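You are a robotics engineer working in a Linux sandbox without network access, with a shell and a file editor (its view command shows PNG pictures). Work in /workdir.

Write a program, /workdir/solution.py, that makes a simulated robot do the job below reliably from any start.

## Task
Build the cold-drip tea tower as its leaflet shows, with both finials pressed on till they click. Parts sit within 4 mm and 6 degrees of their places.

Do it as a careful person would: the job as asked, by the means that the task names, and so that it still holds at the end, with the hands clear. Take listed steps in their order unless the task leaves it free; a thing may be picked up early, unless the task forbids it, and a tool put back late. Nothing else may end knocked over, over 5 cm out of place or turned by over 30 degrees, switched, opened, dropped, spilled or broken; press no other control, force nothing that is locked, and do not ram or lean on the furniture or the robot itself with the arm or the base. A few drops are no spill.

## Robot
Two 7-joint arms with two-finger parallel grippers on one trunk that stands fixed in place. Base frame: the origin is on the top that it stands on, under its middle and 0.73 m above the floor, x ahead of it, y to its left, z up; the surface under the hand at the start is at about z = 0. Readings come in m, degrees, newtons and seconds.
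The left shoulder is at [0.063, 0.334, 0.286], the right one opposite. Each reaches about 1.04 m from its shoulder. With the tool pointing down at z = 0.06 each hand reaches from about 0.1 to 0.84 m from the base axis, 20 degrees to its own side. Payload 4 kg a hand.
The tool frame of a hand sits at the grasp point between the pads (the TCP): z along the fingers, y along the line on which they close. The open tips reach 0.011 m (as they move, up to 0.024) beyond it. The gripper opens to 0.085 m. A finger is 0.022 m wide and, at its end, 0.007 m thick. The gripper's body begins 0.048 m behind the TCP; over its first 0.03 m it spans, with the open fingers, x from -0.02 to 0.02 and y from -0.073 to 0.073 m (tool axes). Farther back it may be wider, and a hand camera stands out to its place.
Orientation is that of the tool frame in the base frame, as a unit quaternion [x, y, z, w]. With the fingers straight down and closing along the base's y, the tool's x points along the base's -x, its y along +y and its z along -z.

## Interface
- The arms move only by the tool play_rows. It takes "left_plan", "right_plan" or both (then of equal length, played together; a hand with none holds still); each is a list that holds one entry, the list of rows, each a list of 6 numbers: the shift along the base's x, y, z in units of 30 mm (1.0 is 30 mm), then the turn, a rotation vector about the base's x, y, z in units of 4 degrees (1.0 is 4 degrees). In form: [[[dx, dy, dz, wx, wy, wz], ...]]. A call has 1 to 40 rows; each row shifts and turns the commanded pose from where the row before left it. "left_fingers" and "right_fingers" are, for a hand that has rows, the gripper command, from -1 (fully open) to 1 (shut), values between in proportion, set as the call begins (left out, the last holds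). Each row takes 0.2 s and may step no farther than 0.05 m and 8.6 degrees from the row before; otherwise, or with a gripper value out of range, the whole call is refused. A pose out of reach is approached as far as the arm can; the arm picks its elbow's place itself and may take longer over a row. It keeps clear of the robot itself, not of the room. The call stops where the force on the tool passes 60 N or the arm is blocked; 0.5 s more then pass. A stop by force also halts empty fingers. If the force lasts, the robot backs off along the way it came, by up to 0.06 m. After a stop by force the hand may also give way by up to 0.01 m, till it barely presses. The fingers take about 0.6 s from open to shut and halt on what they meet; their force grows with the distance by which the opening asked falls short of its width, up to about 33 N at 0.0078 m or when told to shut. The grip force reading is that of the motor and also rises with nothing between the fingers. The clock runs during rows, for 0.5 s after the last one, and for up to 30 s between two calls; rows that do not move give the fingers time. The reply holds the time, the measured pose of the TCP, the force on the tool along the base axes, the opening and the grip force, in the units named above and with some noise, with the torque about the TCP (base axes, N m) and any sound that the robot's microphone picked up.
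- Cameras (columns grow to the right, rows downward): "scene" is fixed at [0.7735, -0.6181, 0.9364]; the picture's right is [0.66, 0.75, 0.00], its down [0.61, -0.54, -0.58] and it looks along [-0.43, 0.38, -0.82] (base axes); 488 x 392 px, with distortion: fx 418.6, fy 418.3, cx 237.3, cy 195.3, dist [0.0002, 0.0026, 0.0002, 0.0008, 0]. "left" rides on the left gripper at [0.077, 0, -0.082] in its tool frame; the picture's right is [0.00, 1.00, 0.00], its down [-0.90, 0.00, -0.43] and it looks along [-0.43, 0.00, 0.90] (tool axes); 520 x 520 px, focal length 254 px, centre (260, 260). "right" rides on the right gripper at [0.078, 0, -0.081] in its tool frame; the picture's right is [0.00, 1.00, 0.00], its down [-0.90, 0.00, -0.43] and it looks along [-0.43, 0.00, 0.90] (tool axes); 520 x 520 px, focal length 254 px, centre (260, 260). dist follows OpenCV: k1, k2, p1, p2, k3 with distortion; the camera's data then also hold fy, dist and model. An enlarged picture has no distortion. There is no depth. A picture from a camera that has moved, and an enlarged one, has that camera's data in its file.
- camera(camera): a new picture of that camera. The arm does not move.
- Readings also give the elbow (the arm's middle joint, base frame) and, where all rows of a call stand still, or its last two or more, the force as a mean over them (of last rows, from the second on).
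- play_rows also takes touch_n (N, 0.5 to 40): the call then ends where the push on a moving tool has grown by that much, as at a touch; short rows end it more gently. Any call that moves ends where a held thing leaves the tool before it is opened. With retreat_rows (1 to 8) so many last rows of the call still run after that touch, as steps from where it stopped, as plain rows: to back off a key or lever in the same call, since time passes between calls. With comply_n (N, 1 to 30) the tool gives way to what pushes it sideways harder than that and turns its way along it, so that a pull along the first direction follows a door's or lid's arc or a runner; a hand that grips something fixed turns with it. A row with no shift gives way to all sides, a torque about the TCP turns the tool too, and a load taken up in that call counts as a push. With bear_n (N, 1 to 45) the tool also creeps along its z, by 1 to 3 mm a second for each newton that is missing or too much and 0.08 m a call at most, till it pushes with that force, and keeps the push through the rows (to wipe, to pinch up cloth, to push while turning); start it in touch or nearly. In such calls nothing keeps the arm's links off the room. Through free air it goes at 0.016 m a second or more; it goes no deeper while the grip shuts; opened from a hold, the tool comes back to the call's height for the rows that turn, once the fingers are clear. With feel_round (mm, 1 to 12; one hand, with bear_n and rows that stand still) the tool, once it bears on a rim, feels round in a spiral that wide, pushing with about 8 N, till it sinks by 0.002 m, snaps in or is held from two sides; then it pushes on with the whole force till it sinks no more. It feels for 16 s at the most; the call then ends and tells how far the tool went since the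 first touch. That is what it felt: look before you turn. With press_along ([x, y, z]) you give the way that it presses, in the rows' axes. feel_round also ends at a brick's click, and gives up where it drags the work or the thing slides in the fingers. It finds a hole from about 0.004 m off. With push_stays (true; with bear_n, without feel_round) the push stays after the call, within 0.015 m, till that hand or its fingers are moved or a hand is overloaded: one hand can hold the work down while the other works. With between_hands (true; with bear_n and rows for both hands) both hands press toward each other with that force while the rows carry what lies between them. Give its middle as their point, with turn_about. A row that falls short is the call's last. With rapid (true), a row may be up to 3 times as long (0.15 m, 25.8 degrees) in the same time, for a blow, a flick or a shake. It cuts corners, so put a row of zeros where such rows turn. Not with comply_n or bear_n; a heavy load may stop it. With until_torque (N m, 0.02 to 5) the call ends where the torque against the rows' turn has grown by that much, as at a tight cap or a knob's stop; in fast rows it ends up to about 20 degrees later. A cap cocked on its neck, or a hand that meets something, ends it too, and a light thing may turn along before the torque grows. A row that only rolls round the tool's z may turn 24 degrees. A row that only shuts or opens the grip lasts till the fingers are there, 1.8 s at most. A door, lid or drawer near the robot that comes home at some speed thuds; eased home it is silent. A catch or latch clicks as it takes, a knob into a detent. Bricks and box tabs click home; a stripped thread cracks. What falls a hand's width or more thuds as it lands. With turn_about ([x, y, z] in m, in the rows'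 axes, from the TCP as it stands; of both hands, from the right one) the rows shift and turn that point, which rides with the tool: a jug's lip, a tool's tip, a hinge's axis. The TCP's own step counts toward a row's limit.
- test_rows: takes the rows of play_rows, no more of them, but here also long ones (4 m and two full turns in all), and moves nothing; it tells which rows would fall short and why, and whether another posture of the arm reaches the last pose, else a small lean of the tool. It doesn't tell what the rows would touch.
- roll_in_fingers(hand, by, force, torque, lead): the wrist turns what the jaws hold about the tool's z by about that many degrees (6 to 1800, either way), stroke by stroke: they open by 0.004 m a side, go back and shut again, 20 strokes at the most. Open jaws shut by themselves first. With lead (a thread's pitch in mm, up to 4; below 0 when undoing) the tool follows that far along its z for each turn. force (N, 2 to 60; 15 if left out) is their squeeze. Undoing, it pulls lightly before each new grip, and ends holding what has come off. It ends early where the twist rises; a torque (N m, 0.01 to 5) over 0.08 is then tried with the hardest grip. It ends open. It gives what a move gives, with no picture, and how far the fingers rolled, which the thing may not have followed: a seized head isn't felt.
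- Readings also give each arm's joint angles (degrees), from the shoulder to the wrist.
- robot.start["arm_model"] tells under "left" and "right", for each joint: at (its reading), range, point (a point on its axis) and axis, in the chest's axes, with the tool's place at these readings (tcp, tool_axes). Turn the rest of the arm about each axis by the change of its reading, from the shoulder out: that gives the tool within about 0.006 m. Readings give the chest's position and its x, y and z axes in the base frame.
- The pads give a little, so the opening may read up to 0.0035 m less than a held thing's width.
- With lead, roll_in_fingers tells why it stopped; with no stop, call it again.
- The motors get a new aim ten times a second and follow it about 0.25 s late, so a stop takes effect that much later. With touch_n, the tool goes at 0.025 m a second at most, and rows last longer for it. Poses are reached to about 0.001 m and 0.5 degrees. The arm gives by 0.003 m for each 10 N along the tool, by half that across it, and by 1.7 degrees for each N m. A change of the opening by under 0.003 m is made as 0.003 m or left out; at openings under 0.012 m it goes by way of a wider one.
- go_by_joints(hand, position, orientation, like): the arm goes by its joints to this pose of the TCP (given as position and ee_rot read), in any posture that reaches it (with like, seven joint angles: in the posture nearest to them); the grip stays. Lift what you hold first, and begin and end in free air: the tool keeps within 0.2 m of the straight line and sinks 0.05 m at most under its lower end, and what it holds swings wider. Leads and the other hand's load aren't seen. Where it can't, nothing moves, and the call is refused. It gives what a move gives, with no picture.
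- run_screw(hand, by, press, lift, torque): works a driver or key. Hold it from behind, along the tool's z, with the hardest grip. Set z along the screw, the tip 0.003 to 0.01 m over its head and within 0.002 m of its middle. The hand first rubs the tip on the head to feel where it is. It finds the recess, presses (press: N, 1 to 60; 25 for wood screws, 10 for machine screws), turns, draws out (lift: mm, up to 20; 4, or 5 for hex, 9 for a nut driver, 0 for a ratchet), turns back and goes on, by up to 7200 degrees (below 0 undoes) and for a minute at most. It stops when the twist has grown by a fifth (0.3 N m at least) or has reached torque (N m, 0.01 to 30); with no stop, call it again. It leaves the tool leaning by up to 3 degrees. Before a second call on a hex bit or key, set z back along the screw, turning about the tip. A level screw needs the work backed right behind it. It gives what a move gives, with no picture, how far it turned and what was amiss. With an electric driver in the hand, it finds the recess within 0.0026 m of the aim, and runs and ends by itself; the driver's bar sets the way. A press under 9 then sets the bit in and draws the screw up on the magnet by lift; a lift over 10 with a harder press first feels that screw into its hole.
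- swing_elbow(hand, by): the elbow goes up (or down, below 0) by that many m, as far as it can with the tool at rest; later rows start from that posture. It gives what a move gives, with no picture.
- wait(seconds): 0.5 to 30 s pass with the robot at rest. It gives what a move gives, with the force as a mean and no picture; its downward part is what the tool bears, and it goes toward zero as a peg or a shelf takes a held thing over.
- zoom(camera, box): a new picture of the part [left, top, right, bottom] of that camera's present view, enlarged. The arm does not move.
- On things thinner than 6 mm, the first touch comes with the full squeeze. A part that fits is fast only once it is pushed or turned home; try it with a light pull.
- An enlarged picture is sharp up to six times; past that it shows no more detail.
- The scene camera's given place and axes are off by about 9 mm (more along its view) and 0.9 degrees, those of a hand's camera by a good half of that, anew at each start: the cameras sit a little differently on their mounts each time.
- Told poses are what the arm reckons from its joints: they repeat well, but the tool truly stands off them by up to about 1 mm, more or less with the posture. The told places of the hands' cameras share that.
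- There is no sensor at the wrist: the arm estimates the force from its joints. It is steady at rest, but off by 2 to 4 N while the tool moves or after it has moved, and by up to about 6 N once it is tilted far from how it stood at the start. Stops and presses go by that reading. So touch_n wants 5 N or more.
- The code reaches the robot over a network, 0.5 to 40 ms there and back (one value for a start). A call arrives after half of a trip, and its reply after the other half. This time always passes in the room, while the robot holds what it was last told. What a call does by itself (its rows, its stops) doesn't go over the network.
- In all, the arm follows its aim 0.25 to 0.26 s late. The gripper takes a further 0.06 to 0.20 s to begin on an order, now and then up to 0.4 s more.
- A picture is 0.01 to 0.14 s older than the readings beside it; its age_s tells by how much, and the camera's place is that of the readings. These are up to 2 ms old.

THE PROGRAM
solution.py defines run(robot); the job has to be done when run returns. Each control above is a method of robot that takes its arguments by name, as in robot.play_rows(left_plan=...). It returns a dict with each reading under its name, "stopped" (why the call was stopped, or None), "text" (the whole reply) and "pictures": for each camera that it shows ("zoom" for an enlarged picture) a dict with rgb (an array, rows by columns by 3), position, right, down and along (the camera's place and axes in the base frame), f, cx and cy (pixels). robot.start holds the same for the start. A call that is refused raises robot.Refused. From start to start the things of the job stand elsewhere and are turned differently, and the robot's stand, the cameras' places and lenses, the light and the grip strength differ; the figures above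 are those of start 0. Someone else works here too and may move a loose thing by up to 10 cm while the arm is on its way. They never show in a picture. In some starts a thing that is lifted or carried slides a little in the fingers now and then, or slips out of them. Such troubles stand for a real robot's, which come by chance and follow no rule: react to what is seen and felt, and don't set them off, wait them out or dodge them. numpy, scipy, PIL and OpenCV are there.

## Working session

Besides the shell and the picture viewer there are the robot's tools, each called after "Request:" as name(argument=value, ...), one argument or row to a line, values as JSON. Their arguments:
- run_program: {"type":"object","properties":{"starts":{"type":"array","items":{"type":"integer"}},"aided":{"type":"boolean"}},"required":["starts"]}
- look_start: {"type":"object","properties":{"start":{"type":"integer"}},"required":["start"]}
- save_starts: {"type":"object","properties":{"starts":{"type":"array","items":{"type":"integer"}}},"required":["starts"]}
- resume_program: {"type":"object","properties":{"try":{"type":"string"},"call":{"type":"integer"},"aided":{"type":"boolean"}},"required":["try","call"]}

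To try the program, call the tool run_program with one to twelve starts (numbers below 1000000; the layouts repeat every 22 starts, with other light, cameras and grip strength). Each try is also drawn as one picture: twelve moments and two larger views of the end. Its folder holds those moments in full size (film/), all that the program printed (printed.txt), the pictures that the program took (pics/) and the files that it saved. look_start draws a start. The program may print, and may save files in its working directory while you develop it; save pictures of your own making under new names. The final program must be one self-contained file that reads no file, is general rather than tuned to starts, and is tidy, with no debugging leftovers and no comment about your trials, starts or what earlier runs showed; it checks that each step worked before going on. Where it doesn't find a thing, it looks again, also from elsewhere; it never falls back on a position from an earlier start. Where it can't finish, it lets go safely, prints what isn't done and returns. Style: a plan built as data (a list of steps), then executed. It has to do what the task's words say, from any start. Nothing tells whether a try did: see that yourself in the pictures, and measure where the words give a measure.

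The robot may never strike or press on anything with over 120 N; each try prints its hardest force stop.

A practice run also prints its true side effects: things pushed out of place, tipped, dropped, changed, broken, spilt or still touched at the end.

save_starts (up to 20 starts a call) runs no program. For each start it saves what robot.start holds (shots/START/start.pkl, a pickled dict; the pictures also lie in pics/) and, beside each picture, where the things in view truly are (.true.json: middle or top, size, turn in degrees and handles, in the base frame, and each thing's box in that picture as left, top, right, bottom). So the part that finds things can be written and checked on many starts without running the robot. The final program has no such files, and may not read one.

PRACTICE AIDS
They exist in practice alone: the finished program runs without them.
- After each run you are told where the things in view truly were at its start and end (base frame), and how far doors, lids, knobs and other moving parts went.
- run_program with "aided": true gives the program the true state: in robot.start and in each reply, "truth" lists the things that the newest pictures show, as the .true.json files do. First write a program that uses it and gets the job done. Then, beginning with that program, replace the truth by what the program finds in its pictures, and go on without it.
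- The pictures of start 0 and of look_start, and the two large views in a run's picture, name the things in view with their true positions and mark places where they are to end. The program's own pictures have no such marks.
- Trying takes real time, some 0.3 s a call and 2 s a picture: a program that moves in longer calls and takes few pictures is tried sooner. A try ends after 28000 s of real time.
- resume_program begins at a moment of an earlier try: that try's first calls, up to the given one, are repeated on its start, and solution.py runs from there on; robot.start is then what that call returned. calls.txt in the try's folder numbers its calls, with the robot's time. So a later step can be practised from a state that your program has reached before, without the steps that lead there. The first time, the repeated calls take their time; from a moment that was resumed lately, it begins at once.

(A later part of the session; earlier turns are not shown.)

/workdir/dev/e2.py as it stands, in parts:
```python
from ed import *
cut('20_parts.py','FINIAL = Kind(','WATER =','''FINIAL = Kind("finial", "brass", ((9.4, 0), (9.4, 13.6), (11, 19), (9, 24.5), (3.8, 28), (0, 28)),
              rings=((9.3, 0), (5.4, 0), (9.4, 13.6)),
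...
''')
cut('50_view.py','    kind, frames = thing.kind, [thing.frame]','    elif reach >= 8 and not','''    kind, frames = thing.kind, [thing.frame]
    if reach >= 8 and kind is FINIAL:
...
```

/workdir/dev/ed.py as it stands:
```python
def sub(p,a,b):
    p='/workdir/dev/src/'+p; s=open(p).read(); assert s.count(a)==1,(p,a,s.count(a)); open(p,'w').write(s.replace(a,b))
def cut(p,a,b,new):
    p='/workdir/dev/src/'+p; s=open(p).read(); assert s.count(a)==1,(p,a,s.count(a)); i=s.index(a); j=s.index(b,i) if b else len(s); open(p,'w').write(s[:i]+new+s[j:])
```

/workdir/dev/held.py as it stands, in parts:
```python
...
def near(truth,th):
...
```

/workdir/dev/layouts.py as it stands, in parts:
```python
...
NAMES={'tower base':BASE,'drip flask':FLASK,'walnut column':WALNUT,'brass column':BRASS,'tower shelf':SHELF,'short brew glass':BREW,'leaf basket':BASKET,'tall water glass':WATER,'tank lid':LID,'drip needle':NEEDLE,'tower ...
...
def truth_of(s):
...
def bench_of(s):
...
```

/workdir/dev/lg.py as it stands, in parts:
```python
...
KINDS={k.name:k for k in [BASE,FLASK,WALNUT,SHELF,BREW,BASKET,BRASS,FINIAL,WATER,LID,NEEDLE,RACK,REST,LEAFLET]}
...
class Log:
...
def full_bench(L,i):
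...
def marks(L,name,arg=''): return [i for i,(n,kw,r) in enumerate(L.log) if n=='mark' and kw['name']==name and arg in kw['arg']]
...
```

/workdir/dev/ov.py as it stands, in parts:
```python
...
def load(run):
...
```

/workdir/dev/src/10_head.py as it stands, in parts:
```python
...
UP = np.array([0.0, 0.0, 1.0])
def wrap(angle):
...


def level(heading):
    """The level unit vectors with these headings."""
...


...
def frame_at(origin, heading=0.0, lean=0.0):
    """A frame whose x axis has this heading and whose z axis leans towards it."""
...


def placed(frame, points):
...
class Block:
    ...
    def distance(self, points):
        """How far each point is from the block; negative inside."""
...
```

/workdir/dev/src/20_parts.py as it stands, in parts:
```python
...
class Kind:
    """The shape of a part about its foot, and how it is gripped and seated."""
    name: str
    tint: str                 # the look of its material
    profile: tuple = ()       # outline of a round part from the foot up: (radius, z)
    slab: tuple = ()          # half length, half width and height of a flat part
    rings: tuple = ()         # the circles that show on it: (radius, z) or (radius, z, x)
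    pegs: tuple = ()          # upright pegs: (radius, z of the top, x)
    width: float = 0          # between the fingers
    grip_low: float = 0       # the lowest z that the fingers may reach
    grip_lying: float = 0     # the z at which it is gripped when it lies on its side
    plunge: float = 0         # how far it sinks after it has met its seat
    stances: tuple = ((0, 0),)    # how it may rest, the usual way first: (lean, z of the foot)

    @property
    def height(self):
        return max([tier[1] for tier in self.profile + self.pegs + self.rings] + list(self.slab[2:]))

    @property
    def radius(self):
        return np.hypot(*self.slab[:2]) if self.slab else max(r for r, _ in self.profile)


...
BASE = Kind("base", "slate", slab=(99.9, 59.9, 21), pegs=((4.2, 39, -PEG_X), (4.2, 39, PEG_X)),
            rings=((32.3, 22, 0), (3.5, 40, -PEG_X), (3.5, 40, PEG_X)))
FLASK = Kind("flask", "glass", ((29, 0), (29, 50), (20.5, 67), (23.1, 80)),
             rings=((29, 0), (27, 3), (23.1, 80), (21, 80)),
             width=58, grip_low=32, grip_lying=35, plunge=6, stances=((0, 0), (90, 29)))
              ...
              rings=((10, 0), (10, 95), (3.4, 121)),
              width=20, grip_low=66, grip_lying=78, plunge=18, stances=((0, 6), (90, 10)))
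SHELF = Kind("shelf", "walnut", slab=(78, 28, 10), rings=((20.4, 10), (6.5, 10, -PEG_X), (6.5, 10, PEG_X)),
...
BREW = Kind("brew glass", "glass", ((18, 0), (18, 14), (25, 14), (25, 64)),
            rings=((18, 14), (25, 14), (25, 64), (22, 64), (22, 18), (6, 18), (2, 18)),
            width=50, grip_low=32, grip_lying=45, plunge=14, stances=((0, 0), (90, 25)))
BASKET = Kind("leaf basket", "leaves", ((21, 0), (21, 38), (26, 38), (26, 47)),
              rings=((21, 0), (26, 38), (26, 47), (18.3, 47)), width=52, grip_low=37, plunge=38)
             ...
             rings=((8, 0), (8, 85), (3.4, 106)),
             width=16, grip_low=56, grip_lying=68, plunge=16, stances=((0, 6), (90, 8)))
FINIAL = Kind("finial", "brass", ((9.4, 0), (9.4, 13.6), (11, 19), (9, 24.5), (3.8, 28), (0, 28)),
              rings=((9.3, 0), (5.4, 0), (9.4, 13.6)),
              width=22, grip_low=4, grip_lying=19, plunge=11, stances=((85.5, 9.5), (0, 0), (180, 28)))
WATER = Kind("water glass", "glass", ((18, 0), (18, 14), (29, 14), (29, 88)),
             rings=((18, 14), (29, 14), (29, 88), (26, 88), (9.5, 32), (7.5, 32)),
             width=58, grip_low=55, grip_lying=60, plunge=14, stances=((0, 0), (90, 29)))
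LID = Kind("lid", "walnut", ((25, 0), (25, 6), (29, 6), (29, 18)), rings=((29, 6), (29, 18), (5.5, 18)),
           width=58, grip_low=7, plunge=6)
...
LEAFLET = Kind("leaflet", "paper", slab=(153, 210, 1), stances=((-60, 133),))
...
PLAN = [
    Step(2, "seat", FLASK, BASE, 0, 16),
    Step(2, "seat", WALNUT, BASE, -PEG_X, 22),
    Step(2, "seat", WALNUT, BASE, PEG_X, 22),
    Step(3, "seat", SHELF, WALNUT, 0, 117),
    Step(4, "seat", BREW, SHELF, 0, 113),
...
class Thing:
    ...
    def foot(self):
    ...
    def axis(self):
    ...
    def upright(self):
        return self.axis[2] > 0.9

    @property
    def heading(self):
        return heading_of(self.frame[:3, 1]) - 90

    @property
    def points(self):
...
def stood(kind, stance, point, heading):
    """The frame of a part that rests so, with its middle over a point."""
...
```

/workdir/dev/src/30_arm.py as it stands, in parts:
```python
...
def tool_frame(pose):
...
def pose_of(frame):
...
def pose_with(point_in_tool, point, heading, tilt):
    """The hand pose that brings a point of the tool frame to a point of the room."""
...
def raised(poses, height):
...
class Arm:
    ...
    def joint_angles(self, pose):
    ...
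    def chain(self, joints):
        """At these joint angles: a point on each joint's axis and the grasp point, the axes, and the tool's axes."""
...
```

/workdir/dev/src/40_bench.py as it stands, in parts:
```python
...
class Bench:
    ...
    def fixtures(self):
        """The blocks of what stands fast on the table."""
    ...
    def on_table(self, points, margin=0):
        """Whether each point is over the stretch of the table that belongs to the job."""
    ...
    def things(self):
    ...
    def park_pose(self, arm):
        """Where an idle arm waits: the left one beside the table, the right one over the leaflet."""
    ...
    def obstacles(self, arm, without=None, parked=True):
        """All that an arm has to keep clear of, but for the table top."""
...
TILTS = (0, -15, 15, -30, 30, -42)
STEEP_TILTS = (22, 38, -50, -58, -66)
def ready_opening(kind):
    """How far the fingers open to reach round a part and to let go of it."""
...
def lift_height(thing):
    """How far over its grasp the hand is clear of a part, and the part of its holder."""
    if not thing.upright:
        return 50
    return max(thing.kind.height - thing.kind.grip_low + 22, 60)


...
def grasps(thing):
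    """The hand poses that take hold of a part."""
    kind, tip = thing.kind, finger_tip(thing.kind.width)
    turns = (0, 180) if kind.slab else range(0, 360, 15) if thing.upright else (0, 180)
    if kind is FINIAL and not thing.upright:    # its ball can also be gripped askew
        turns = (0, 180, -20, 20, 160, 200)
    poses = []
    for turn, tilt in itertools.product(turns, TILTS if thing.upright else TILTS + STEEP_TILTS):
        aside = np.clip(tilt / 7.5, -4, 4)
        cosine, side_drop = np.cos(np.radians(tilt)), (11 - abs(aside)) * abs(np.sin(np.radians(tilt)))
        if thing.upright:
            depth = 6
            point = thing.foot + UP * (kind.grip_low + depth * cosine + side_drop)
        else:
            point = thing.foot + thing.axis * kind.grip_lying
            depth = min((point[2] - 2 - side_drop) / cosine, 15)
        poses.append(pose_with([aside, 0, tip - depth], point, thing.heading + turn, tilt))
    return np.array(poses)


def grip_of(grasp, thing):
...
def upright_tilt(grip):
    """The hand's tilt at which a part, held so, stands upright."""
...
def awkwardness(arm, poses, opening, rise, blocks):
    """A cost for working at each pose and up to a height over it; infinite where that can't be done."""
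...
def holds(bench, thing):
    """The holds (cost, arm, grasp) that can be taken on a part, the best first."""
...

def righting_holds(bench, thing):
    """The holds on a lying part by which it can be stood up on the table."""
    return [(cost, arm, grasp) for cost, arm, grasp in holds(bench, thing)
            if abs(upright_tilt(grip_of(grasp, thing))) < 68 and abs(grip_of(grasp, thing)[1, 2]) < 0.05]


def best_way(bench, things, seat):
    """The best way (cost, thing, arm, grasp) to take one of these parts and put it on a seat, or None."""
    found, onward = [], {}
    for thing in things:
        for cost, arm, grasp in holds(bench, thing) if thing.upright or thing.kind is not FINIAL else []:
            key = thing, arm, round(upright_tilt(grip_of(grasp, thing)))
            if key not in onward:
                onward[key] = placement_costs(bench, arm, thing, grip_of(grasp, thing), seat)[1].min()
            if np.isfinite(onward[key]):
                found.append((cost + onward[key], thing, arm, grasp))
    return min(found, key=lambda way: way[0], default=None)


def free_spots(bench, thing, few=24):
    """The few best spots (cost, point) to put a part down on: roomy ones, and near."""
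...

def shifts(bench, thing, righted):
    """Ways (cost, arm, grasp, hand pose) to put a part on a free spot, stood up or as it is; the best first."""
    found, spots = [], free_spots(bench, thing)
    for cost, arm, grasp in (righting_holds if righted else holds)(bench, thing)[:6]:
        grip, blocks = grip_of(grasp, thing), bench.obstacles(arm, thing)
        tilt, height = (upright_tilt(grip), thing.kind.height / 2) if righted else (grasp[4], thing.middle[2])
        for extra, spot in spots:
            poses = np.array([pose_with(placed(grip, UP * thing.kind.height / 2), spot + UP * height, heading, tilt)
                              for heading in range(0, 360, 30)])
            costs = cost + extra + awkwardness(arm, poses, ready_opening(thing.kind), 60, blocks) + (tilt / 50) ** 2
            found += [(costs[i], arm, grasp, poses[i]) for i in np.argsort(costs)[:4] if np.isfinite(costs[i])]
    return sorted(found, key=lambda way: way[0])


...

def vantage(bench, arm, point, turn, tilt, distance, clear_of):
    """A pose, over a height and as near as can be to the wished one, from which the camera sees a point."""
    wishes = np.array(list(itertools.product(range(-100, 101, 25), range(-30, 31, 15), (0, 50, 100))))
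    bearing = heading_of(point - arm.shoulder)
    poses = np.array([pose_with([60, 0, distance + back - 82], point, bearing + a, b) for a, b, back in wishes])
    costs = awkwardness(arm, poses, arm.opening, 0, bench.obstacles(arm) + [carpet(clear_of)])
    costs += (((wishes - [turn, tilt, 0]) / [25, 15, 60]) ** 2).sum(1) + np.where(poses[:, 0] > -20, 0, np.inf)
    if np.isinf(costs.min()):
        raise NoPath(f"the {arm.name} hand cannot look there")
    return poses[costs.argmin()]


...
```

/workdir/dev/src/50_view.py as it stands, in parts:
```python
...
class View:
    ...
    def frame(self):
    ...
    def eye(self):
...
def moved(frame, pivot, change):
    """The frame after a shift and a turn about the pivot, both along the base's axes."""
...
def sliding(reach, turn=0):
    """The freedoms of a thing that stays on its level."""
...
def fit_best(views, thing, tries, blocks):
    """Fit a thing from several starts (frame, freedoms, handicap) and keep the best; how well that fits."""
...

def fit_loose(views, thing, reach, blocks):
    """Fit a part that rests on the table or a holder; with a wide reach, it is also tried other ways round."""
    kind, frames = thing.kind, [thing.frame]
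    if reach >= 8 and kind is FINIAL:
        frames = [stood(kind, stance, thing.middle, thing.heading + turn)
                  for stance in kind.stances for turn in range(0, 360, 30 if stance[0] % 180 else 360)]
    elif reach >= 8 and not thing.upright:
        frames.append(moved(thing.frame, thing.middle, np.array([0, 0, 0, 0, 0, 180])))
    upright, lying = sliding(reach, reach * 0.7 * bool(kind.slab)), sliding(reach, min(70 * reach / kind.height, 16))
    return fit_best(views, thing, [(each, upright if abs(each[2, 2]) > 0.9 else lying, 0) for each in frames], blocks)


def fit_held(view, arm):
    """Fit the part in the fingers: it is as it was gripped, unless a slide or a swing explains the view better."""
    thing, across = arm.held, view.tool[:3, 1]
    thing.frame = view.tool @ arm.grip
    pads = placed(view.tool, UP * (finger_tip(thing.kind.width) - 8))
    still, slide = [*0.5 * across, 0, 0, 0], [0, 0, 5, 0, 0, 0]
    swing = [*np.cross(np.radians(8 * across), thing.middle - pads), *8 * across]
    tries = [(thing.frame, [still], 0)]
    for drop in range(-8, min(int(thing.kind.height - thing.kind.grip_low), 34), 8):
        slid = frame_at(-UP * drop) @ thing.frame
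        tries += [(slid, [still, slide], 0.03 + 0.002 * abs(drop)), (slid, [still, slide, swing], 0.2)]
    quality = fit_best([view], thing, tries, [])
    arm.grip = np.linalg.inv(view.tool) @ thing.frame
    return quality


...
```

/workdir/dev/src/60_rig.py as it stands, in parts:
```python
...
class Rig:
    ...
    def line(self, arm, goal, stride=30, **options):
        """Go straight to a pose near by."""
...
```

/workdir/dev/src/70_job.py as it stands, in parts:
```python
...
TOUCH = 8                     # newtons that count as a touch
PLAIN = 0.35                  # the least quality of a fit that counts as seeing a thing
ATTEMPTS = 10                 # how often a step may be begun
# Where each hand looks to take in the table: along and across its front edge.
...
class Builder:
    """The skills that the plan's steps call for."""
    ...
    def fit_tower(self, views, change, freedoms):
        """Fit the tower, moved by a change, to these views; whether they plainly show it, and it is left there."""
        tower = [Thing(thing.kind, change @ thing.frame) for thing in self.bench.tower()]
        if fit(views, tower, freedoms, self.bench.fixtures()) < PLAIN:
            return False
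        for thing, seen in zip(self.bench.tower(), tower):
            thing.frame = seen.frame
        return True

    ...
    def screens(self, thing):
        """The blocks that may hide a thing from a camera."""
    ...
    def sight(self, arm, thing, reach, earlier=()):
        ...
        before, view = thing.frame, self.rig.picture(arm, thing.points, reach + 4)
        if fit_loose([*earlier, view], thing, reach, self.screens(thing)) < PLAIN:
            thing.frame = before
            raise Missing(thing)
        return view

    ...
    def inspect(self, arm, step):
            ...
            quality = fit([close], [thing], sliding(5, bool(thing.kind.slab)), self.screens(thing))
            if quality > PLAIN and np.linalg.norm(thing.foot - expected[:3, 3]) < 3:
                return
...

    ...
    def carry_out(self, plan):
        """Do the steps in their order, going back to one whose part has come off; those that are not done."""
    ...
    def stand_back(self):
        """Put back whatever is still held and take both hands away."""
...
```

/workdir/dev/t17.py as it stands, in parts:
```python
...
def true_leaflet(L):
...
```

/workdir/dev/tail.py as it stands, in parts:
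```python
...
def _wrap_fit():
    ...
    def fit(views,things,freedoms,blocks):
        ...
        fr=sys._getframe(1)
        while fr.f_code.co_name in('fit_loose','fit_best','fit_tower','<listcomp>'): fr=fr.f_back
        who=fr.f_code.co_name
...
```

```bash
cd /workdir/dev; cat > e3.py <<'EOF'
from ed import *
cut('50_view.py','def fit_loose(','def fit_held','''def fit_loose(views, thing, reach, blocks, others=()):
    """Fit a part that rests on the table or a holder, from its frame and from these other ones."""
    kind, frames = thing.kind, [thing.frame, *others]
    if reach >= 8 and abs(thing.axis[2]) < 0.9:
        frames.append(moved(thing.frame, thing.middle, np.array([0, 0, 0, 0, 0, 180])))
    upright, lying = sliding(reach, reach * 0.7 * bool(kind.slab)), sliding(reach, min(70 * reach / kind.height, 16))
    return fit_best(views, thing, [(each, upright if abs(each[2, 2]) > 0.9 else lying, 0) for each in frames], blocks)


def fit_any_way(views, thing, reach, blocks):
    """Fit a small part in all its stances and headings, and again round the best place."""
    for spread in (reach, reach / 2):
        ways = [stood(thing.kind, stance, thing.middle, thing.heading + turn)
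                for stance in thing.kind.stances for turn in range(0, 360, 30 if stance[0] % 180 else 360)]
        quality = fit_loose(views, thing, spread, blocks, ways)
    return quality


''')
EOF
python e3.py; sed -i "s/in('fit_loose',/in('fit_any_way','fit_loose',/" tail.py
cat > t25.py <<'EOF'
from held import *
from collections import defaultdict
Q=defaultdict(list)
for run in sorted(glob.glob('/workdir/runs/02[1-9]_*/log.pkl')):
    run=run.split('/')[-2]; L=Log(run)
    for i,(n,kw,r) in enumerate(L.log[:-2]):
        if n in('zoom','camera'):
            fs=list(itertools.takewhile(lambda e:e[0]=='fit',L.log[i+2:])); 
            for who,g in itertools.groupby(fs,key=lambda e:(e[1]['who'],e[1]['kinds'][0])):
                b=max((e[1] for e in g),key=lambda k:k['q']); th=Thing(KINDS[b['kinds'][0]],b['after'][0]); t=near(r['truth'],th)
                ok=t is not None and np.linalg.norm((np.array(t['centre'])*1000-th.middle)[:2])<3 and t['tilt']<160
                Q[who,ok].append(b['q'])
for (who,ok),q in sorted(Q.items()):
    q=np.sort(q); print(who,ok,len(q),q[:4].round(2) if ok else q[-6:].round(2),'med %.2f'%np.median(q))
EOF
python t25.py
```

```text
('calibrate', 'base') True 12 [0.66 0.72 0.78 0.78] med 0.80
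('check_neighbours', 'brass column') True 17 [0.38 0.59 0.69 0.7 ] med 0.73
('check_neighbours', 'brew glass') True 1 [0.58] med 0.58
('check_neighbours', 'drip needle') False 2 [0.46 0.54] med 0.50
('check_neighbours', 'drip needle') True 22 [0.42 0.43 0.45 0.45] med 0.52
('check_neighbours', 'leaf basket') True 4 [0.55 0.61 0.65 0.66] med 0.63
('check_neighbours', 'walnut column') True 5 [0.67 0.68 0.7  0.75] med 0.70
('check_neighbours', 'water glass') True 6 [0.4  0.46 0.47 0.48] med 0.47
('fit_held', 'brass column') False 1 [0.78] med 0.78
('fit_held', 'brass column') True 12 [0.63 0.74 0.81 0.84] med 0.85
('fit_held', 'brew glass') True 6 [0.66 0.66 0.68 0.71] med 0.70
('fit_held', 'drip needle') False 1 [0.73] med 0.73
('fit_held', 'drip needle') True 3 [0.63 0.72 0.73] med 0.72
('fit_held', 'finial') False 9 [0.61 0.61 0.63 0.63 0.74 0.75] med 0.61
('fit_held', 'finial') True 10 [0.72 0.78 0.78 0.78] med 0.80
('fit_held', 'flask') True 6 [0.68 0.68 0.69 0.7 ] med 0.69
('fit_held', 'leaf basket') True 6 [0.73 0.78 0.78 0.81] med 0.80
('fit_held', 'lid') True 4 [0.73 0.79 0.79 0.86] med 0.79
('fit_held', 'shelf') True 12 [0.75 0.76 0.76 0.76] med 0.77
('fit_held', 'walnut column') False 1 [0.81] med 0.81
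('fit_held', 'walnut column') True 12 [0.7  0.71 0.76 0.79] med 0.82
('fit_held', 'water glass') True 4 [0.68 0.72 0.73 0.74] med 0.73
('get_ready', 'leaflet') False 6 [0.48 0.51 0.54 0.54 0.58 0.63] med 0.54
('inspect', 'brass column') True 12 [0.85 0.86 0.87 0.87] med 0.89
('inspect', 'brew glass') True 6 [0.77 0.78 0.8  0.81] med 0.80
('inspect', 'drip needle') True 4 [0.77 0.81 0.82 0.83] med 0.82
('inspect', 'finial') False 27 [0.71 0.71 0.71 0.71 0.71 0.71] med 0.56
('inspect', 'finial') True 20 [0.7  0.72 0.72 0.72] med 0.75
('inspect', 'flask') True 6 [0.69 0.72 0.73 0.74] med 0.73
('inspect', 'leaf basket') True 6 [0.7  0.7  0.72 0.74] med 0.73
('inspect', 'lid') True 4 [0.7  0.75 0.77 0.83] med 0.76
('inspect', 'shelf') True 12 [0.74 0.75 0.75 0.77] med 0.82
('inspect', 'walnut column') True 12 [0.87 0.88 0.9  0.9 ] med 0.91
('inspect', 'water glass') True 4 [0.62 0.65 0.81 0.87] med 0.73
('line_up', 'base') True 18 [0.7  0.71 0.75 0.76] med 0.80
('line_up', 'brass column') True 20 [0.63 0.65 0.66 0.68] med 0.76
('line_up', 'brew glass') True 6 [0.74 0.79 0.79 0.79] med 0.79
('line_up', 'lid') True 4 [0.65 0.79 0.81 0.83] med 0.80
('line_up', 'shelf') True 10 [0.64 0.67 0.7  0.73] med 0.76
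('line_up', 'walnut column') True 18 [0.49 0.56 0.6  0.63] med 0.70
('line_up', 'water glass') True 4 [0.72 0.75 0.77 0.84] med 0.76
('sight', 'brass column') True 37 [0.56 0.79 0.83 0.85] med 0.89
('sight', 'brew glass') False 1 [0.06] med 0.06
('sight', 'brew glass') True 19 [0.58 0.6  0.6  0.61] med 0.64
('sight', 'drip needle') True 15 [0.5  0.52 0.54 0.54] med 0.60
('sight', 'finial') False 34 [0.58 0.59 0.6  0.6  0.62 0.64] med 0.53
('sight', 'finial') True 111 [0.45 0.48 0.48 0.52] med 0.75
('sight', 'flask') True 18 [0.56 0.57 0.57 0.57] med 0.61
('sight', 'leaf basket') True 18 [0.58 0.58 0.59 0.6 ] med 0.64
('sight', 'lid') True 12 [0.6  0.61 0.63 0.63] med 0.69
('sight', 'shelf') True 39 [0.62 0.64 0.64 0.65] med 0.79
('sight', 'walnut column') True 37 [0.8  0.84 0.85 0.86] med 0.90
('sight', 'water glass') True 13 [0.53 0.55 0.56 0.57] med 0.59
('sight_tower', 'base') False 1 [0.62] med 0.62
('sight_tower', 'base') True 274 [0.53 0.57 0.58 0.58] med 0.72
```

```bash
cd /workdir/dev; python lg.py 021_start35 730 1300 2>&1 | grep -v ' fit \|zoom\|camera' | grep -A1 '##\|!!' | grep -v '^--' | cut -c1-130 | head -150
```

```text
730 ## seat panel 6: seat the finial (second)
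731 ## shift 
732 ## pick 
733 play r 22 {'fingers': 0.06} t570 [155.3 319.2 161.   -4.5  38.4] o40.1 f [-1. -0.  3.] q3 -5  
757 ## put_down 
758 !! {'text': 'no clear path for the right hand', 'where': ['seat', 'fetch', 'shift', 'put_down', 'go', 'route']}
759 ## recover no clear path for the right hand
760 play r 13 {'touch_n': 15} t588 [152.4 321.8 137.8  -0.3  37.9] o18.8 f [1. 0. 0.] q3 -5  
762 ## seat panel 6: seat the finial (second)
763 ## line_up 
764 ## put_down 
765 play r 28  t603 [152.8 321.7  77.   -0.4  37.9] o18.8 f [-0.  1.  2.] q3 -4  
766 ## lower 
767 play r 18 {'touch_n': 8} t608 [152.6 322.3  28.2  -0.5  37.9] o18.8 f [-0. -1.  2.] q3 -4 stopped in row 18 (right hand): the 
768 ## let_go 
769 play r 1 {'fingers': 0.06} t609 [152.6 322.3  28.1  -0.5  37.9] o40.5 f [-0. -0.  2.] q3 -4  
771 !! {'text': 'the finial cannot be seated as it was held', 'where': ['seat', '<genexpr>', 'offer', 'line_up']}
772 ## recover the finial cannot be seated as it was held
773 play r 13 {'touch_n': 15} t614 [152.9 322.  128.9  -0.4  37.9] o40.5 f [ 1. -2.  1.] q3 -4  
774 ## search 
775 ## seat panel 6: seat the finial (second)
776 ## shift 
777 ## pick 
778 play r 36  t623 [ 428.4 -239.   428.8   14.     0. ] o40.5 f [ 2. -0.  2.] q3 10  
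791 ## shift 
792 ## pick 
793 play l 24  t638 [221.8 673.9 429.3  64.8   0. ] o39.5 f [ 0. -1. -1.] q3 11  
806 ## shift 
807 ## pick 
808 play r 31  t653 [ 428.3 -238.4  429.3   14.3    0. ] o40.5 f [2. 1. 0.] q3 1  
833 ## put_down 
834 play l 31  t676 [290.2 297.5  77.1  29.9  37.7] o18.8 f [-0. -2.  1.] q3 -16  
835 ## lower 
836 play l 18 {'touch_n': 8} t680 [290.3 297.6  27.9  29.8  37.9] o18.8 f [ 1. -0.  1.] q3 -14 stopped in row 18 (left hand): the 
837 ## let_go 
838 play l 1 {'fingers': 0.06} t681 [290.2 297.5  27.8  29.8  37.9] o40.1 f [ 1. -0.  0.] q3 -14  
840 ## shift 
841 ## pick 
842 play l 21  t693 [220.8 674.4 429.1  65.    0.1] o40.1 f [ 0. -1.  1.] q3 10  
855 ## shift 
856 ## pick 
857 play r 13 {'fingers': 0.06} t704 [291.2 293.6 160.4 104.8   0.1] o40.5 f [ 1. -2. -0.] q3 -56  
870 ## shift 
871 ## pick 
872 play r 11 {'fingers': 0.06} t712 [297.1 300.8 160.1  33.6   0.3] o40.5 f [ 0. -0.  1.] q3 10  
884 ## shift 
885 ## pick 
886 play r 4 {'fingers': 0.06} t715 [298.3 300.7 160.6  48.8   0.1] o40.5 f [ 1. -0.  1.] q3 7  
912 ## put_down 
913 play r 4  t729 [298.5 298.7  76.3  30.1  -0.3] o21.7 f [0. 1. 0.] q3 12  
914 ## lower 
915 play r 19 {'touch_n': 8} t732 [298.6 298.6  40.3  30.3  -0.3] o21.7 f [0. 1. 2.] q3 11 stopped in row 16 (right hand): the for
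916 ## let_go 
917 play r 1 {'fingers': 0.06} t733 [298.7 298.6  40.1  30.3   0.3] o40.1 f [-0.  0.  2.] q3 11  
919 ## shift 
920 ## pick 
921 play r 4 {'fingers': 0.06} t738 [298.7 298.3 159.6  30.3  -0.1] o40.1 f [-1. -2. -1.] q3 11  
933 !! {'text': 'the finial was not picked up', 'where': ['seat', 'fetch']}
934 ## recover the finial was not picked up
935 play r 12 {'touch_n': 15} t741 [299.1 298.  219.6  30.3  -0. ] o40.1 f [-0. -1.  0.] q3 11  
936 ## search 
937 ## seat panel 6: seat the finial (second)
938 ## pick 
939 play r 7 {'fingers': 0.06} t743 [301.3 290.2 160.5  74.8   0.1] o40.1 f [ 0. -0.  2.] q3 3  
951 ## shift 
952 ## pick 
953 play r 40 {'fingers': 0.06} t758 [289.9 282.5 338.1 216.8  38.3] o40.1 f [ 0. -1.  0.] q3 -17  
966 ## shift 
967 ## pick 
968 play r 40 {'fingers': 0.06} t774 [292.7 274.3 436.5  53.8 -41.8] o40.1 f [-1. -0. -1.] q3 9  
981 ## shift 
982 ## pick 
983 !! {'text': 'no clear path for the right hand', 'where': ['seat', 'fetch', 'shift', 'pick', 'overlook', 'go', 'route']}
984 ## recover no clear path for the right hand
985 play r 25  t791 [ 428.6 -238.1  429.9   14.1   -0.3] o40.1 f [ 0.  1. -0.] q3 19  
986 ## search 
987 ## seat panel 6: seat the finial (second)
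988 ## shift 
989 ## pick 
990 play r 25 {'fingers': 0.06} t801 [297.4 285.2 160.7  42.3   0.2] o40.1 f [0. 0. 2.] q3 8  
1002 ## shift 
1003 ## pick 
1004 play r 2 {'fingers': 0.06} t804 [306.6 292.9 159.8  35.4   0.1] o40.1 f [-1.  0.  3.] q3 9  
1030 ## put_down 
1031 play r 3  t817 [307.  292.   76.2  30.3   0. ] o21.3 f [-0.  1.  0.] q3 11  
1032 ## lower 
1033 play r 18 {'touch_n': 8} t821 [307.3 292.2  26.   29.8  -0. ] o21.3 f [-0. -1.  6.] q3 10  
1034 ## let_go 
1035 play r 1 {'fingers': 0.06} t822 [307.3 292.1  26.   29.8   0. ] o40.1 f [-0.  1.  0.] q3 10  
1037 ## shift 
1038 ## pick 
1039 play r 4 {'fingers': 0.06} t827 [307.4 291.9 159.8  29.7   0. ] o40.1 f [0. 0. 0.] q3 10  
1051 ## shift 
1052 ## pick 
1053 play r 3 {'fingers': 0.06} t830 [308.1 292.5 159.8  42.9   0. ] o40.1 f [ 0. -0.  1.] q3 8  
1079 ## put_down 
1080 play r 3  t843 [308.2 290.6  75.4  30.    0. ] o21.7 f [ 0. -0.  0.] q3 9  
1081 ## lower 
1082 play r 18 {'touch_n': 8} t847 [308.5 290.3  26.   30.    0.1] o21.7 f [-1. -1.  6.] q3 10  
1083 ## let_go 
1084 play r 1 {'fingers': 0.06} t849 [308.5 290.3  25.9  30.    0. ] o40.9 f [-0.  1. -0.] q3 10  
1086 ## shift 
1087 ## pick 
1088 play r 4 {'fingers': 0.06} t853 [308.5 290.1 159.9  30.   -0.1] o40.5 f [ 0. -0. -0.] q3 10  
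1100 ## pick 
1101 play r 7 {'fingers': 0.06} t856 [301.7 284.5 160.4  75.2   0.1] o40.9 f [-1.  0. -0.] q3 2  
1113 ## shift 
1114 ## pick 
1115 play r 6 {'fingers': 0.06} t862 [297.5 283.2 158.5  41.3   0.1] o40.5 f [ 0. -0.  1.] q3 8  
1141 ## put_down 
1142 play r 12  t876 [303.8 280.1  75.1 120.    0.1] o21.3 f [ 0. -0.  2.] q3 -9  
1143 ## lower 
1144 play r 18 {'touch_n': 8} t880 [303.7 281.4  25.6 119.9  -0. ] o21.3 f [-2. -3.  6.] q3 -9  
1145 ## let_go 
1146 play r 1 {'fingers': 0.06} t882 [303.7 281.3  25.5 119.9  -0. ] o39.5 f [-1. -1.  2.] q3 -9  
1148 ## shift 
1149 ## pick 
1150 play r 28 {'fingers': 0.06} t893 [303.7 277.2 159.  -79.9  30. ] o39.5 f [ 0. -1.  0.] q3 8  
1162 !! {'text': 'the finial was not picked up', 'where': ['seat', 'fetch']}
1163 ## recover the finial was not picked up
1164 play r 12 {'touch_n': 15} t896 [303.9 277.7 219.2 -79.8  29.8] o39.5 f [-2.  1.  2.] q3 11  
1165 ## search 
1166 ## seat panel 6: seat the finial (second)
1167 ## shift 
1168 ## pick 
1169 play r 3 {'fingers': 0.06} t901 [304.6 273.9 160.6 -71.1  29.8] o39.5 f [-1.  1.  1.] q3 6  
1195 ## put_down 
1196 play r 40  t922 [320.6 287.3 295.7  30.1 -55.3] o20.3 f [ 1. -0. -1.] q3 13  
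1198 ## lower 
1199 play r 22 {'touch_n': 8} t929 [320.5 287.8  30.5  29.9 -55.8] o19.9 f [-1.  0.  1.] q3 24 stopped in row 22 (right hand): the
1200 ## let_go 
1201 play r 1 {'fingers': 0.06} t930 [320.5 287.7  30.4  29.9 -55.8] o40.9 f [-0.  0.  0.] q3 24  
1203 ## pick 
1204 play r 10 {'fingers': 0.06} t935 [336.4 296.3 160.5  59.6   0.4] o40.5 f [0. 1. 1.] q3 -40  
1217 ## pick 
1218 play r 2 {'fingers': 0.06} t940 [336.5 298.3 160.4  60.2  -0.1] o40.5 f [-2.  0.  1.] q3 -1  
1245 ## line_up 
1246 play r 13  t955 [415.2  97.6 314.3  50.8  -0.3] o21.7 f [ 0.  0. -0.] q3 -1  
1266 ## lower 
1267 play r 9 {'touch_n': 8} t962 [441.2  76.5 261.7  50.9  -0.3] o21.7 f [ 2. -2.  1.] q3 -1 stopped in row 7 (right hand): the f
1274 ## lower 
1275 play r 7 {'touch_n': 14} t964 [441.9  76.9 261.6  50.9   0.1] o21.7 f [ 0. -0.  0.] q3 -1 stopped in row 5 (right hand): the 
1283 ## line_up 
1284 ## put_down 
1285 play r 17  t969 [335.7 296.1  88.7  59.5   0.2] o21.7 f [-0.  1.  1.] q3 -2  
1286 ## lower 
1287 play r 22 {'touch_n': 8} t974 [335.8 295.9  28.6  59.5   0.4] o21.7 f [-0. -2.  7.] q3 -2  
1288 ## let_go 
1289 play r 1 {'fingers': 0.06} t975 [335.7 295.7  28.6  59.5   0.4] o39.5 f [0. 1. 1.] q3 -2  
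1291 !! {'text': 'the finial cannot be seated as it was held', 'where': ['seat', '<genexpr>', 'offer', 'line_up']}
```

```bash
cd /workdir/dev; head -c 2500 plan.py; echo; ls ../shots | tr '\n' ' '; python - <<'EOF'
from layouts import *
for s in range(22):
    T=truth_of(s); print(s,sorted(set(NAMES)-{t['name'] for t in T}),[ (np.round(np.array(t['centre'][:2])*1000),t['yaw']) for t in T if t['name'] in('leaflet',)], sum(t['name'] in NAMES for t in T))
EOF
```

```text
import sys; sys.path.insert(0,'/workdir/dev')
from elev import *
def top(v,c,yaw,z,hx,hy,px,step=0.01):
    a=np.radians(yaw); ex=np.array([np.cos(a),np.sin(a),0]); ey=np.array([-ex[1],ex[0],0])
    x=np.arange(-hx,hx,px); y=np.arange(hy,-hy,-px)
    P=np.array([c[0],c[1],z])+x[None,:,None]*ex+y[:,None,None]*ey
    uv=v.proj(P).astype('f'); im=cv2.remap(v.im,uv[...,0],uv[...,1],cv2.INTER_CUBIC)
    im=np.clip(im.astype('f')*1.5,0,255).astype('u1'); o=im.copy()
    for a in np.arange(-0.3,0.3,step):
        X=int(round((a+hx)/px)); Y=int(round((hy-a)/px)); col=(0,0,255) if abs(a)<1e-6 else (255,255,0)
        cv2.line(o,(X,0),(X,len(y)),col,1); cv2.line(o,(0,Y),(len(x),Y),col,1)
    return cv2.addWeighted(im,0.75,o,0.25,0)
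if __name__=='__main__':
    D='runs/006_start1/'; x=np.load(D+'cal.npy')
    def L(n):
        v=V(D+n); v.set(x); return v
    B=(0.327,0.123)
    a=stack([top(L('base4'),B,-17,0.022,0.11,0.07,0.00025),top(L('base5'),B,-17,0.022,0.11,0.07,0.00025)])
    b=stack([top(L('shelf0z'),(0.612,0.108),-174,0.026,0.085,0.035,0.0002),top(L('fin0z'),(0.379,-0.02),35,0.011,0.02,0.02,0.0001,0.005),top(L('brew0z'),(0.327,0.309),0,0.064,0.035,0.035,0.00015,0.005)])
    W=max(a.shape[1],b.shape[1]); pad=lambda i:np.pad(i,((0,0),(0,W-i.shape[1]),(0,0)))
    cv2.imwrite('dev/a.png',np.vstack([pad(a),pad(b)]))

0 1 10 11 12 13 14 15 16 17 18 19 2 20 21 3 4 5 6 7 8 9 0 [] [] 15
1 [] [(array([ 640., -142.]), 179.0)] 15
2 [] [(array([ 488., -248.]), -160.0)] 15
3 [] [] 15
4 [] [] 15
5 [] [(array([ 535., -206.]), -170.0)] 15
6 [] [(array([ 452., -273.]), -172.0)] 15
7 [] [(array([ 295., -594.]), 131.0)] 14
8 ['short brew glass'] [(array([ 490., -189.]), -171.0)] 14
9 [] [(array([ 258., -573.]), 138.0)] 15
10 [] [] 15
11 [] [] 15
12 [] [(array([ 352., -641.]), 139.0)] 15
13 ['short brew glass'] [(array([ 590., -191.]), -179.0)] 14
14 ['drip flask'] [(array([ 291., -580.]), 129.0)] 14
15 [] [(array([ 385., -611.]), 132.0)] 15
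16 [] [(array([ 265., -622.]), 136.0)] 15
17 [] [(array([ 425., -289.]), 171.0)] 15
18 [] [] 15
19 [] [(array([ 256., -573.]), 129.0)] 15
20 [] [(array([ 507., -257.]), -162.0)] 15
21 [] [] 15
```

```bash
cd /workdir/dev; cat > e4.py <<'EOF'
from ed import *
sub('20_parts.py','''    stances: tuple = ((0, 0),)    # how''','''    plain: float = 0.42       # the least quality of a close fit that counts as seeing it
    stances: tuple = ((0, 0),)    # how''')
sub('20_parts.py','plunge=11, stances=','plunge=11, plain=0.6, stances=')
sub('20_parts.py','plunge=18, stances=((0, 6), (90, 10))','plunge=18, plain=0.5, stances=((0, 6), (0, 0), (90, 10))')
sub('20_parts.py','plunge=16, stances=((0, 6), (90, 8))','plunge=16, plain=0.5, stances=((0, 6), (0, 0), (90, 8))')
sub('20_parts.py','''        return self.axis[2] > 0.9

''','''        return self.axis[2] > 0.9

    @property
    def lying(self):
        return abs(self.axis[2]) < 0.9

''')
sub('50_view.py','if reach >= 8 and abs(thing.axis[2]) < 0.9:','if reach >= 8 and thing.lying:')
sub('40_bench.py','''    if not thing.upright:
        return 50''','''    if thing.lying:
        return 50''')
cut('40_bench.py','    turns = (0, 180) if kind.slab','        aside = np.clip','''    turns = (0, 180) if kind.slab or thing.lying else range(0, 360, 15)
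    if kind is FINIAL and thing.lying:          # its ball can also be gripped askew
        turns = (0, 180, -20, 20, 160, 200)
    poses = []
    for turn, tilt in itertools.product(turns, TILTS if thing.upright else TILTS + STEEP_TILTS):
''')
sub('40_bench.py','''        if thing.upright:
            depth = 6
            point = thing.foot + UP * (kind.grip_low + depth * cosine + side_drop)
        else:
            point = thing.foot + thing.axis * kind.grip_lying
            depth = min((point[2] - 2 - side_drop) / cosine, 15)
''','''        if thing.upright:
            depth = 6
            point = thing.foot + UP * (kind.grip_low + depth * cosine + side_drop)
        else:
            point = thing.foot + thing.axis * kind.grip_lying
            depth = min((point[2] - 2 - side_drop) / cosine, 15)
''')
cut('40_bench.py','def righting_holds(','def best_way','''def turning_holds(bench, thing, lean):
    """The holds (cost, arm, grasp, the hand's tilt) by which a part can be put on the table with this lean."""
    found = []
    for cost, arm, grasp in holds(bench, thing):
        grip = grip_of(grasp, thing)
        tilt = min(wrap(upright_tilt(grip) + np.array([lean, -lean])), key=abs)
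        if abs(tilt) < 68 and (abs(grip[1, 2]) < 0.05 or abs(tilt - grasp[4]) < 2):
            found.append((cost + (tilt / 50) ** 2, arm, grasp, tilt))
    return sorted(found, key=lambda hold: hold[0])


''')
cut('40_bench.py','def shifts(','def vantage','''def shifts(bench, thing, lean, z):
    """Ways (cost, arm, grasp, hand pose) to put a part on a free spot in this stance; the best first."""
    found, spots, middle = [], free_spots(bench, thing), UP * thing.kind.height / 2
    height = placed(frame_at(UP * z, 0, lean), middle)[2]
    for cost, arm, grasp, tilt in turning_holds(bench, thing, lean)[:6]:
        held_at, blocks = placed(grip_of(grasp, thing), middle), bench.obstacles(arm, thing)
        for extra, spot in spots:
            poses = np.array([pose_with(held_at, spot + UP * height, heading, tilt) for heading in range(0, 360, 30)])
            costs = cost + extra + awkwardness(arm, poses, ready_opening(thing.kind), 60, blocks)
            found += [(costs[i], arm, grasp, poses[i]) for i in np.argsort(costs)[:4] if np.isfinite(costs[i])]
    return sorted(found, key=lambda way: way[0])


def best_shift(bench, thing, seat):
    """The best way (cost, thing, arm, grasp, hand pose) to put a part down so that it is easier to seat, or None."""
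    found, start = [], thing.frame
    for lean, z in thing.kind.stances:
        if (lean, z) == (0, 0) or 0 < lean < 180 and not thing.upright:
            for cost, arm, grasp, pose in shifts(bench, thing, lean, z)[:12]:
                thing.frame = tool_frame(pose) @ np.linalg.inv(tool_frame(grasp)) @ start
                onward = [way[0] for way in [best_way(bench, [thing], seat)] if way]
                if thing.lying and not onward:
                    onward = [hold[0] + 10 for hold in turning_holds(bench, thing, 0)]
                thing.frame = start
                found += [(cost + rest, thing, arm, grasp, pose) for rest in onward[:1]]
    return min(found, key=lambda way: way[0], default=None)


''')
sub('70_job.py','''        if fit_loose([*earlier, view], thing, reach, self.screens(thing)) < PLAIN:''','''        fitter = fit_any_way if thing.kind is FINIAL and reach >= 8 else fit_loose
        if fitter([*earlier, view], thing, reach, self.screens(thing)) < thing.kind.plain:''')
sub('70_job.py','PLAIN = 0.35                  # the least quality of a fit that counts as seeing a thing\n','')
sub('70_job.py','self.bench.fixtures()) < PLAIN:','self.bench.fixtures()) < BASE.plain:')
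sub('70_job.py','if quality > PLAIN and','if quality > thing.kind.plain and')
EOF
python e4.py; grep -n PLAIN src/*
cat > fake.py <<'EOF'
"""Kinematic dry run of the plan with perfect sight."""
from held import *
import layouts, traceback
from t17 import true_leaflet
def known():
    try: return pickle.load(open('lay.pkl','rb'))
    except Exception: pass
    K={}
    for run in sorted(glob.glob('/workdir/runs/0[12][0-9]_*/log.pkl')):
        run=run.split('/')[-2]; s=int(run.split('start')[1])%22
        if run<'019': continue
        L=Log(run); m=marks(L,'seat')
        if not m: continue
        b=full_bench(L,m[0]); K[s]=dict(edge=b.edge,leaflet=true_leaflet(L)[0].frame@frame_at([-10,0,17.3]),things=[(t.kind.name,t.frame) for t in b.things()])
    pickle.dump(K,open('lay.pkl','wb')); return K
class FakeRig(Rig):
    def __init__(s,arms): s.arms=arms; s.snaps=0; s.time=0; s.b=None
    def set(s,arm,frame):
        for _ in range(3):
            points,axes,turn=arm.chain(arm.joints); J=np.vstack([np.cross(axes,points[7]-points[:7]).T/1000,axes.T])
            w=np.append((frame[:3,3]-points[7])/1000,cv2.Rodrigues(frame[:3,:3]@turn.T)[0])
            arm.joints=arm.joints+np.degrees(J.T@np.linalg.solve(J@J.T+1e-5*np.eye(6),w))
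        arm.frame=arm.aim=frame
        if arm.held: arm.held.frame=frame@arm.grip
    def call(s,*a,**k): return dict(stopped=None,text='')
    def picture(s,*a): return None
    def play(s,arm,poses,opening=None,**o):
        for p in poses: s.set(arm,tool_frame(p)); s.time+=0.2
        if opening is not None: arm.opening=opening
        return s.call()
    def fingers(s,arm,opening):
        arm.opening=opening
        if opening==0: arm.opening=min(s.b.loose,key=lambda t:np.linalg.norm(t.points-arm.pose[:3],axis=1).min()).kind.width
    def unfold(s,arm,pose): arm.joints=arm.joint_angles(pose); s.set(arm,tool_frame(pose)); return s.call()
class Fake(Builder):
    def __init__(s,b):
        s.bench=b; s.rig=FakeRig(b.arms); s.rig.b=b; s.pressed=[]; s.notes=[]
        for a in b.arms: s.rig.unfold(a,b.park_pose(a))
    def sight(s,*a): pass
    check_neighbours=inspect=search=sight
    def sight_tower(s,*a): return [0]
    def lower(s,arm,goal,force=8): s.rig.line(arm,raised(goal,4))
    def press(s,step): s.rig.snaps=len(s.pressed)-1; Builder.press(s,step)
    def put_down(s,arm,pose): s.notes.append('%s:%s%d>%d'%(arm.held.kind.name[:3],arm.name[0],pose_of(arm.source)[4],pose[4])); Builder.put_down(s,arm,pose)
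layouts.fit=layouts.fit_held=lambda *a:1
K=known()
def bench(s):
    b=bench_of(s); b.leaflet=None; T=truth_of(s); left=b.holders[0].foot[1]>0
    for t in T:
        if t['name']=='leaflet': b.leaflet=Thing(LEAFLET,frame_at(np.array(t['centre'])*1000,t['yaw']+90,-60)@frame_at([-10,0,17.3]))
    k=K.get(s) or K[1 if left else 9]
    b.edge=k['edge']; b.leaflet=b.leaflet or Thing(LEAFLET,k['leaflet'])
    if s in K:
        th=[Thing(KINDS[n],f) for n,f in k['things']]; b.loose+=[t for t in th if t.kind in(BREW,FLASK) and not any(o.kind is t.kind for o in b.loose)]
    return b
def shake(b,rng):
    for t in b.loose:
        if t.kind is FINIAL or t.kind in(BREW,FLASK,BASKET,WATER,LID) and rng.random()<0.25:
            f=t.frame
            for _ in range(50):
                t.frame=f; t.frame=moved(f,t.middle,np.r_[level(rng.uniform(0,360))*rng.uniform(0,100),0,0,rng.uniform(-180,180)*(t.kind is FINIAL)])
                if b.on_table(t.middle,40) and min(x.distance(t.points).min() for x in b.fixtures()+[x for o in b.things() if o is not t for x in o.blocks()])>15: break
            else: t.frame=f
if __name__=='__main__':
    for a in sys.argv[1:]:
        s=int(a); b=bench(s%22)
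        if s>=22: shake(b,np.random.default_rng(s))
        plan=[st for st in PLAN if any(t.kind is st.kind for t in b.loose)]
        plan=[st for st in plan if st.on is BASE or any(p.kind is st.on for p in plan)]
        F=Fake(b); t0=time.time(); left=F.carry_out(plan); F.stand_back(); print(s,'LEFT %d'%len(left) if left else 'ok',F.notes,'%.0fs %.0fs'%(F.rig.time,time.time()-t0),flush=True)
EOF
timeout 500 python fake.py 13 1 2>&1 | tail -20
```

```text
13 ok ['fin:r29>-55', 'fin:r29>30', 'fin:r37>-47'] 330s 20s
1 ok ['fin:l-41>43', 'fin:r0>0', 'fin:l38>-47'] 335s 28s
```

```bash
cd /workdir/dev; export OMP_NUM_THREADS=1 OPENBLAS_NUM_THREADS=1; (timeout 570 python fake.py $(seq 0 2 43) > o1.txt 2>&1 &  timeout 570 python fake.py $(seq 1 2 43) > o2.txt 2>&1; wait; cat o1.txt o2.txt | cut -c1-200)
```

```text
0 ok ['fin:l21>-63', 'fin:r15>14', 'fin:l29>-55'] 321s 30s
2 ok ['fin:l38>-47', 'fin:r22>21', 'fin:r-49>35'] 317s 21s
4 ok ['fin:r15>14', 'fin:r38>-47', 'fin:r14>14', 'fin:r-49>35'] 309s 24s
panel 6: seat the finial (second): no clear path for the right hand
panel 6: seat the finial (second): no clear path for the right hand
panel 6: seat the finial (second): no clear path for the right hand
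6 ok ['fin:l38>-47', 'fin:r15>14', 'fin:r0>0', 'fin:r21>-63'] 345s 61s
8 ok ['fin:l37>-47', 'fin:r15>14', 'fin:r38>-47'] 349s 23s
10 ok ['fin:r29>-55', 'fin:r14>14', 'fin:r37>-47'] 300s 19s
panel 6: seat the finial (second): no clear path for the left hand
12 ok ['fin:r22>-63', 'fin:l14>14', 'fin:l22>-63'] 317s 25s
14 ok ['fin:r38>-47', 'fin:r14>14', 'fin:r38>-47'] 291s 23s
panel 6: seat the finial (second): the finial cannot be reached
panel 6: seat the finial (second): the finial cannot be reached
panel 6: seat the finial (second): the finial cannot be reached
panel 6: seat the finial (second): the finial cannot be reached
panel 6: seat the finial (second): the finial cannot be reached
panel 6: seat the finial (second): the finial cannot be reached
panel 6: seat the finial (second): the finial cannot be reached
panel 6: seat the finial (second): the finial cannot be reached
panel 6: seat the finial (second): the finial cannot be reached
panel 6: seat the finial (second): the finial cannot be reached
16 LEFT 5 ['fin:r38>-47'] 193s 9s
18 ok ['fin:r38>-47', 'fin:l22>-63'] 299s 27s
20 ok ['fin:r38>-47', 'fin:r0>0', 'fin:r38>-47'] 325s 20s
22 ok ['fin:l38>-47', 'fin:l37>-47'] 296s 35s
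panel 6: seat the finial (second): the finial cannot be reached
panel 6: seat the finial (second): the finial cannot be reached
panel 6: seat the finial (second): the finial cannot be reached
panel 6: seat the finial (second): the finial cannot be reached
panel 6: seat the finial (second): the finial cannot be reached
panel 6: seat the finial (second): the finial cannot be reached
panel 6: seat the finial (second): the finial cannot be reached
panel 6: seat the finial (second): the finial cannot be reached
panel 6: seat the finial (second): the finial cannot be reached
panel 6: seat the finial (second): the finial cannot be reached
24 LEFT 5 ['fin:r-42>43'] 212s 11s
panel 6: seat the finial (second): the finial was not picked up
panel 6: seat the finial (second): the finial was not picked up
panel 6: seat the finial (second): the finial was not picked up
panel 6: seat the finial (second): the finial was not picked up
panel 6: seat the finial (second): the finial was not picked up
panel 6: seat the finial (second): the finial was not picked up
panel 6: seat the finial (second): the finial was not picked up
panel 6: seat the finial (second): the finial was not picked up
panel 6: seat the finial (second): the finial was not picked up
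panel 6: seat the finial (second): the finial was not picked up
26 LEFT 5 ['fin:r38>-47', 'fin:r14>14', 'fin:r14>15', 'fin:r14>15', 'fin:r14>15', 'fin:r14>15', 'fin:r14>15', 'fin:r14>15', 'fin:r14>15', 'fin:r14>15', 'fin:r14>15', 'fin:r14>15', 'fin:r14>15', 'fin:r
1 ok ['fin:l-41>43', 'fin:r0>0', 'fin:l38>-47'] 335s 24s
3 ok ['fin:l38>-47', 'fin:l38>-47'] 321s 20s
panel 6: seat the finial (second): no clear path for the right hand
5 ok ['fin:r0>0', 'fin:l38>-47', 'fin:r14>14', 'fin:r38>-47'] 323s 35s
panel 6: seat the finial (second): no finial was found
panel 6: seat the finial (second): no finial was found
panel 6: seat the finial (second): no finial was found
panel 6: seat the finial (second): no finial was found
panel 6: seat the finial (second): no finial was found
panel 6: seat the finial (second): no finial was found
panel 6: seat the finial (second): no finial was found
panel 6: seat the finial (second): no finial was found
panel 6: seat the finial (second): no finial was found
panel 6: seat the finial (second): no finial was found
7 LEFT 5 ['fin:r14>14', 'fin:r29>-55'] 223s 10s
9 ok ['fin:r37>-47', 'fin:r38>-47'] 300s 24s
11 ok ['fin:r38>-47', 'fin:l-49>35'] 312s 26s
13 ok ['fin:r29>-55', 'fin:r29>30', 'fin:r37>-47'] 330s 20s
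15 ok ['fin:l29>-55', 'fin:l29>-55'] 313s 24s
17 ok ['fin:r38>-47', 'fin:r29>-55'] 302s 22s
panel 6: seat the finial (first): no clear path for the left hand
19 ok ['fin:l0>0', 'fin:l21>-63', 'fin:l38>37', 'fin:r22>-63'] 348s 28s
panel 6: seat the finial (second): no clear path for the left hand
panel 6: seat the finial (second): no clear path for the left hand
panel 6: seat the finial (second): the finial cannot be reached
panel 6: seat the finial (second): the finial cannot be reached
panel 6: seat the finial (second): the finial cannot be reached
panel 6: seat the finial (second): the finial cannot be reached
panel 6: seat the finial (second): the finial cannot be reached
panel 6: seat the finial (second): the finial cannot be reached
panel 6: seat the finial (second): the finial cannot be reached
panel 6: seat the finial (second): the finial cannot be reached
21 LEFT 5 ['fin:l37>-47'] 223s 23s
23 ok ['fin:l38>-47', 'fin:r0>0', 'fin:l38>-47'] 340s 27s
25 ok ['fin:l-42>43', 'fin:l14>15', 'fin:l38>-47'] 334s 20s
27 ok ['fin:r38>-47', 'fin:r0>0', 'fin:r-49>35'] 319s 33s
panel 6: seat the finial (second): no finial was found
panel 6: seat the finial (second): no finial was found
panel 6: seat the finial (second): no finial was found
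panel 6: seat the finial (second): no finial was found
panel 6: seat the finial (second): no finial was found
panel 6: seat the finial (second): no finial was found
panel 6: seat the finial (second): no finial was found
panel 6: seat the finial (second): no finial was found
panel 6: seat the finial (second): no finial was found
panel 6: seat the finial (second): no finial was found
29 LEFT 5 ['fin:r38>-47'] 199s 9s
31 ok ['fin:l37>-47', 'fin:r14>15', 'fin:r29>-55'] 315s 19s
33 ok ['fin:l-41>43', 'fin:r37>-47'] 310s 28s
35 ok ['fin:r37>-47', 'fin:l38>-47'] 308s 25s
37 ok ['fin:r-42>43', 'fin:r38>-47'] 327s 31s
39 ok ['fin:r0>0', 'fin:r-41>43', 'fin:l29>-55'] 333s 34s
41 ok ['fin:l29>-55', 'fin:r29>30', 'fin:r38>-47'] 336s 18s
43 ok ['fin:l15>14', 'fin:l37>-47', 'fin:l29>29', 'fin:r29>-55'] 355s 29s
```

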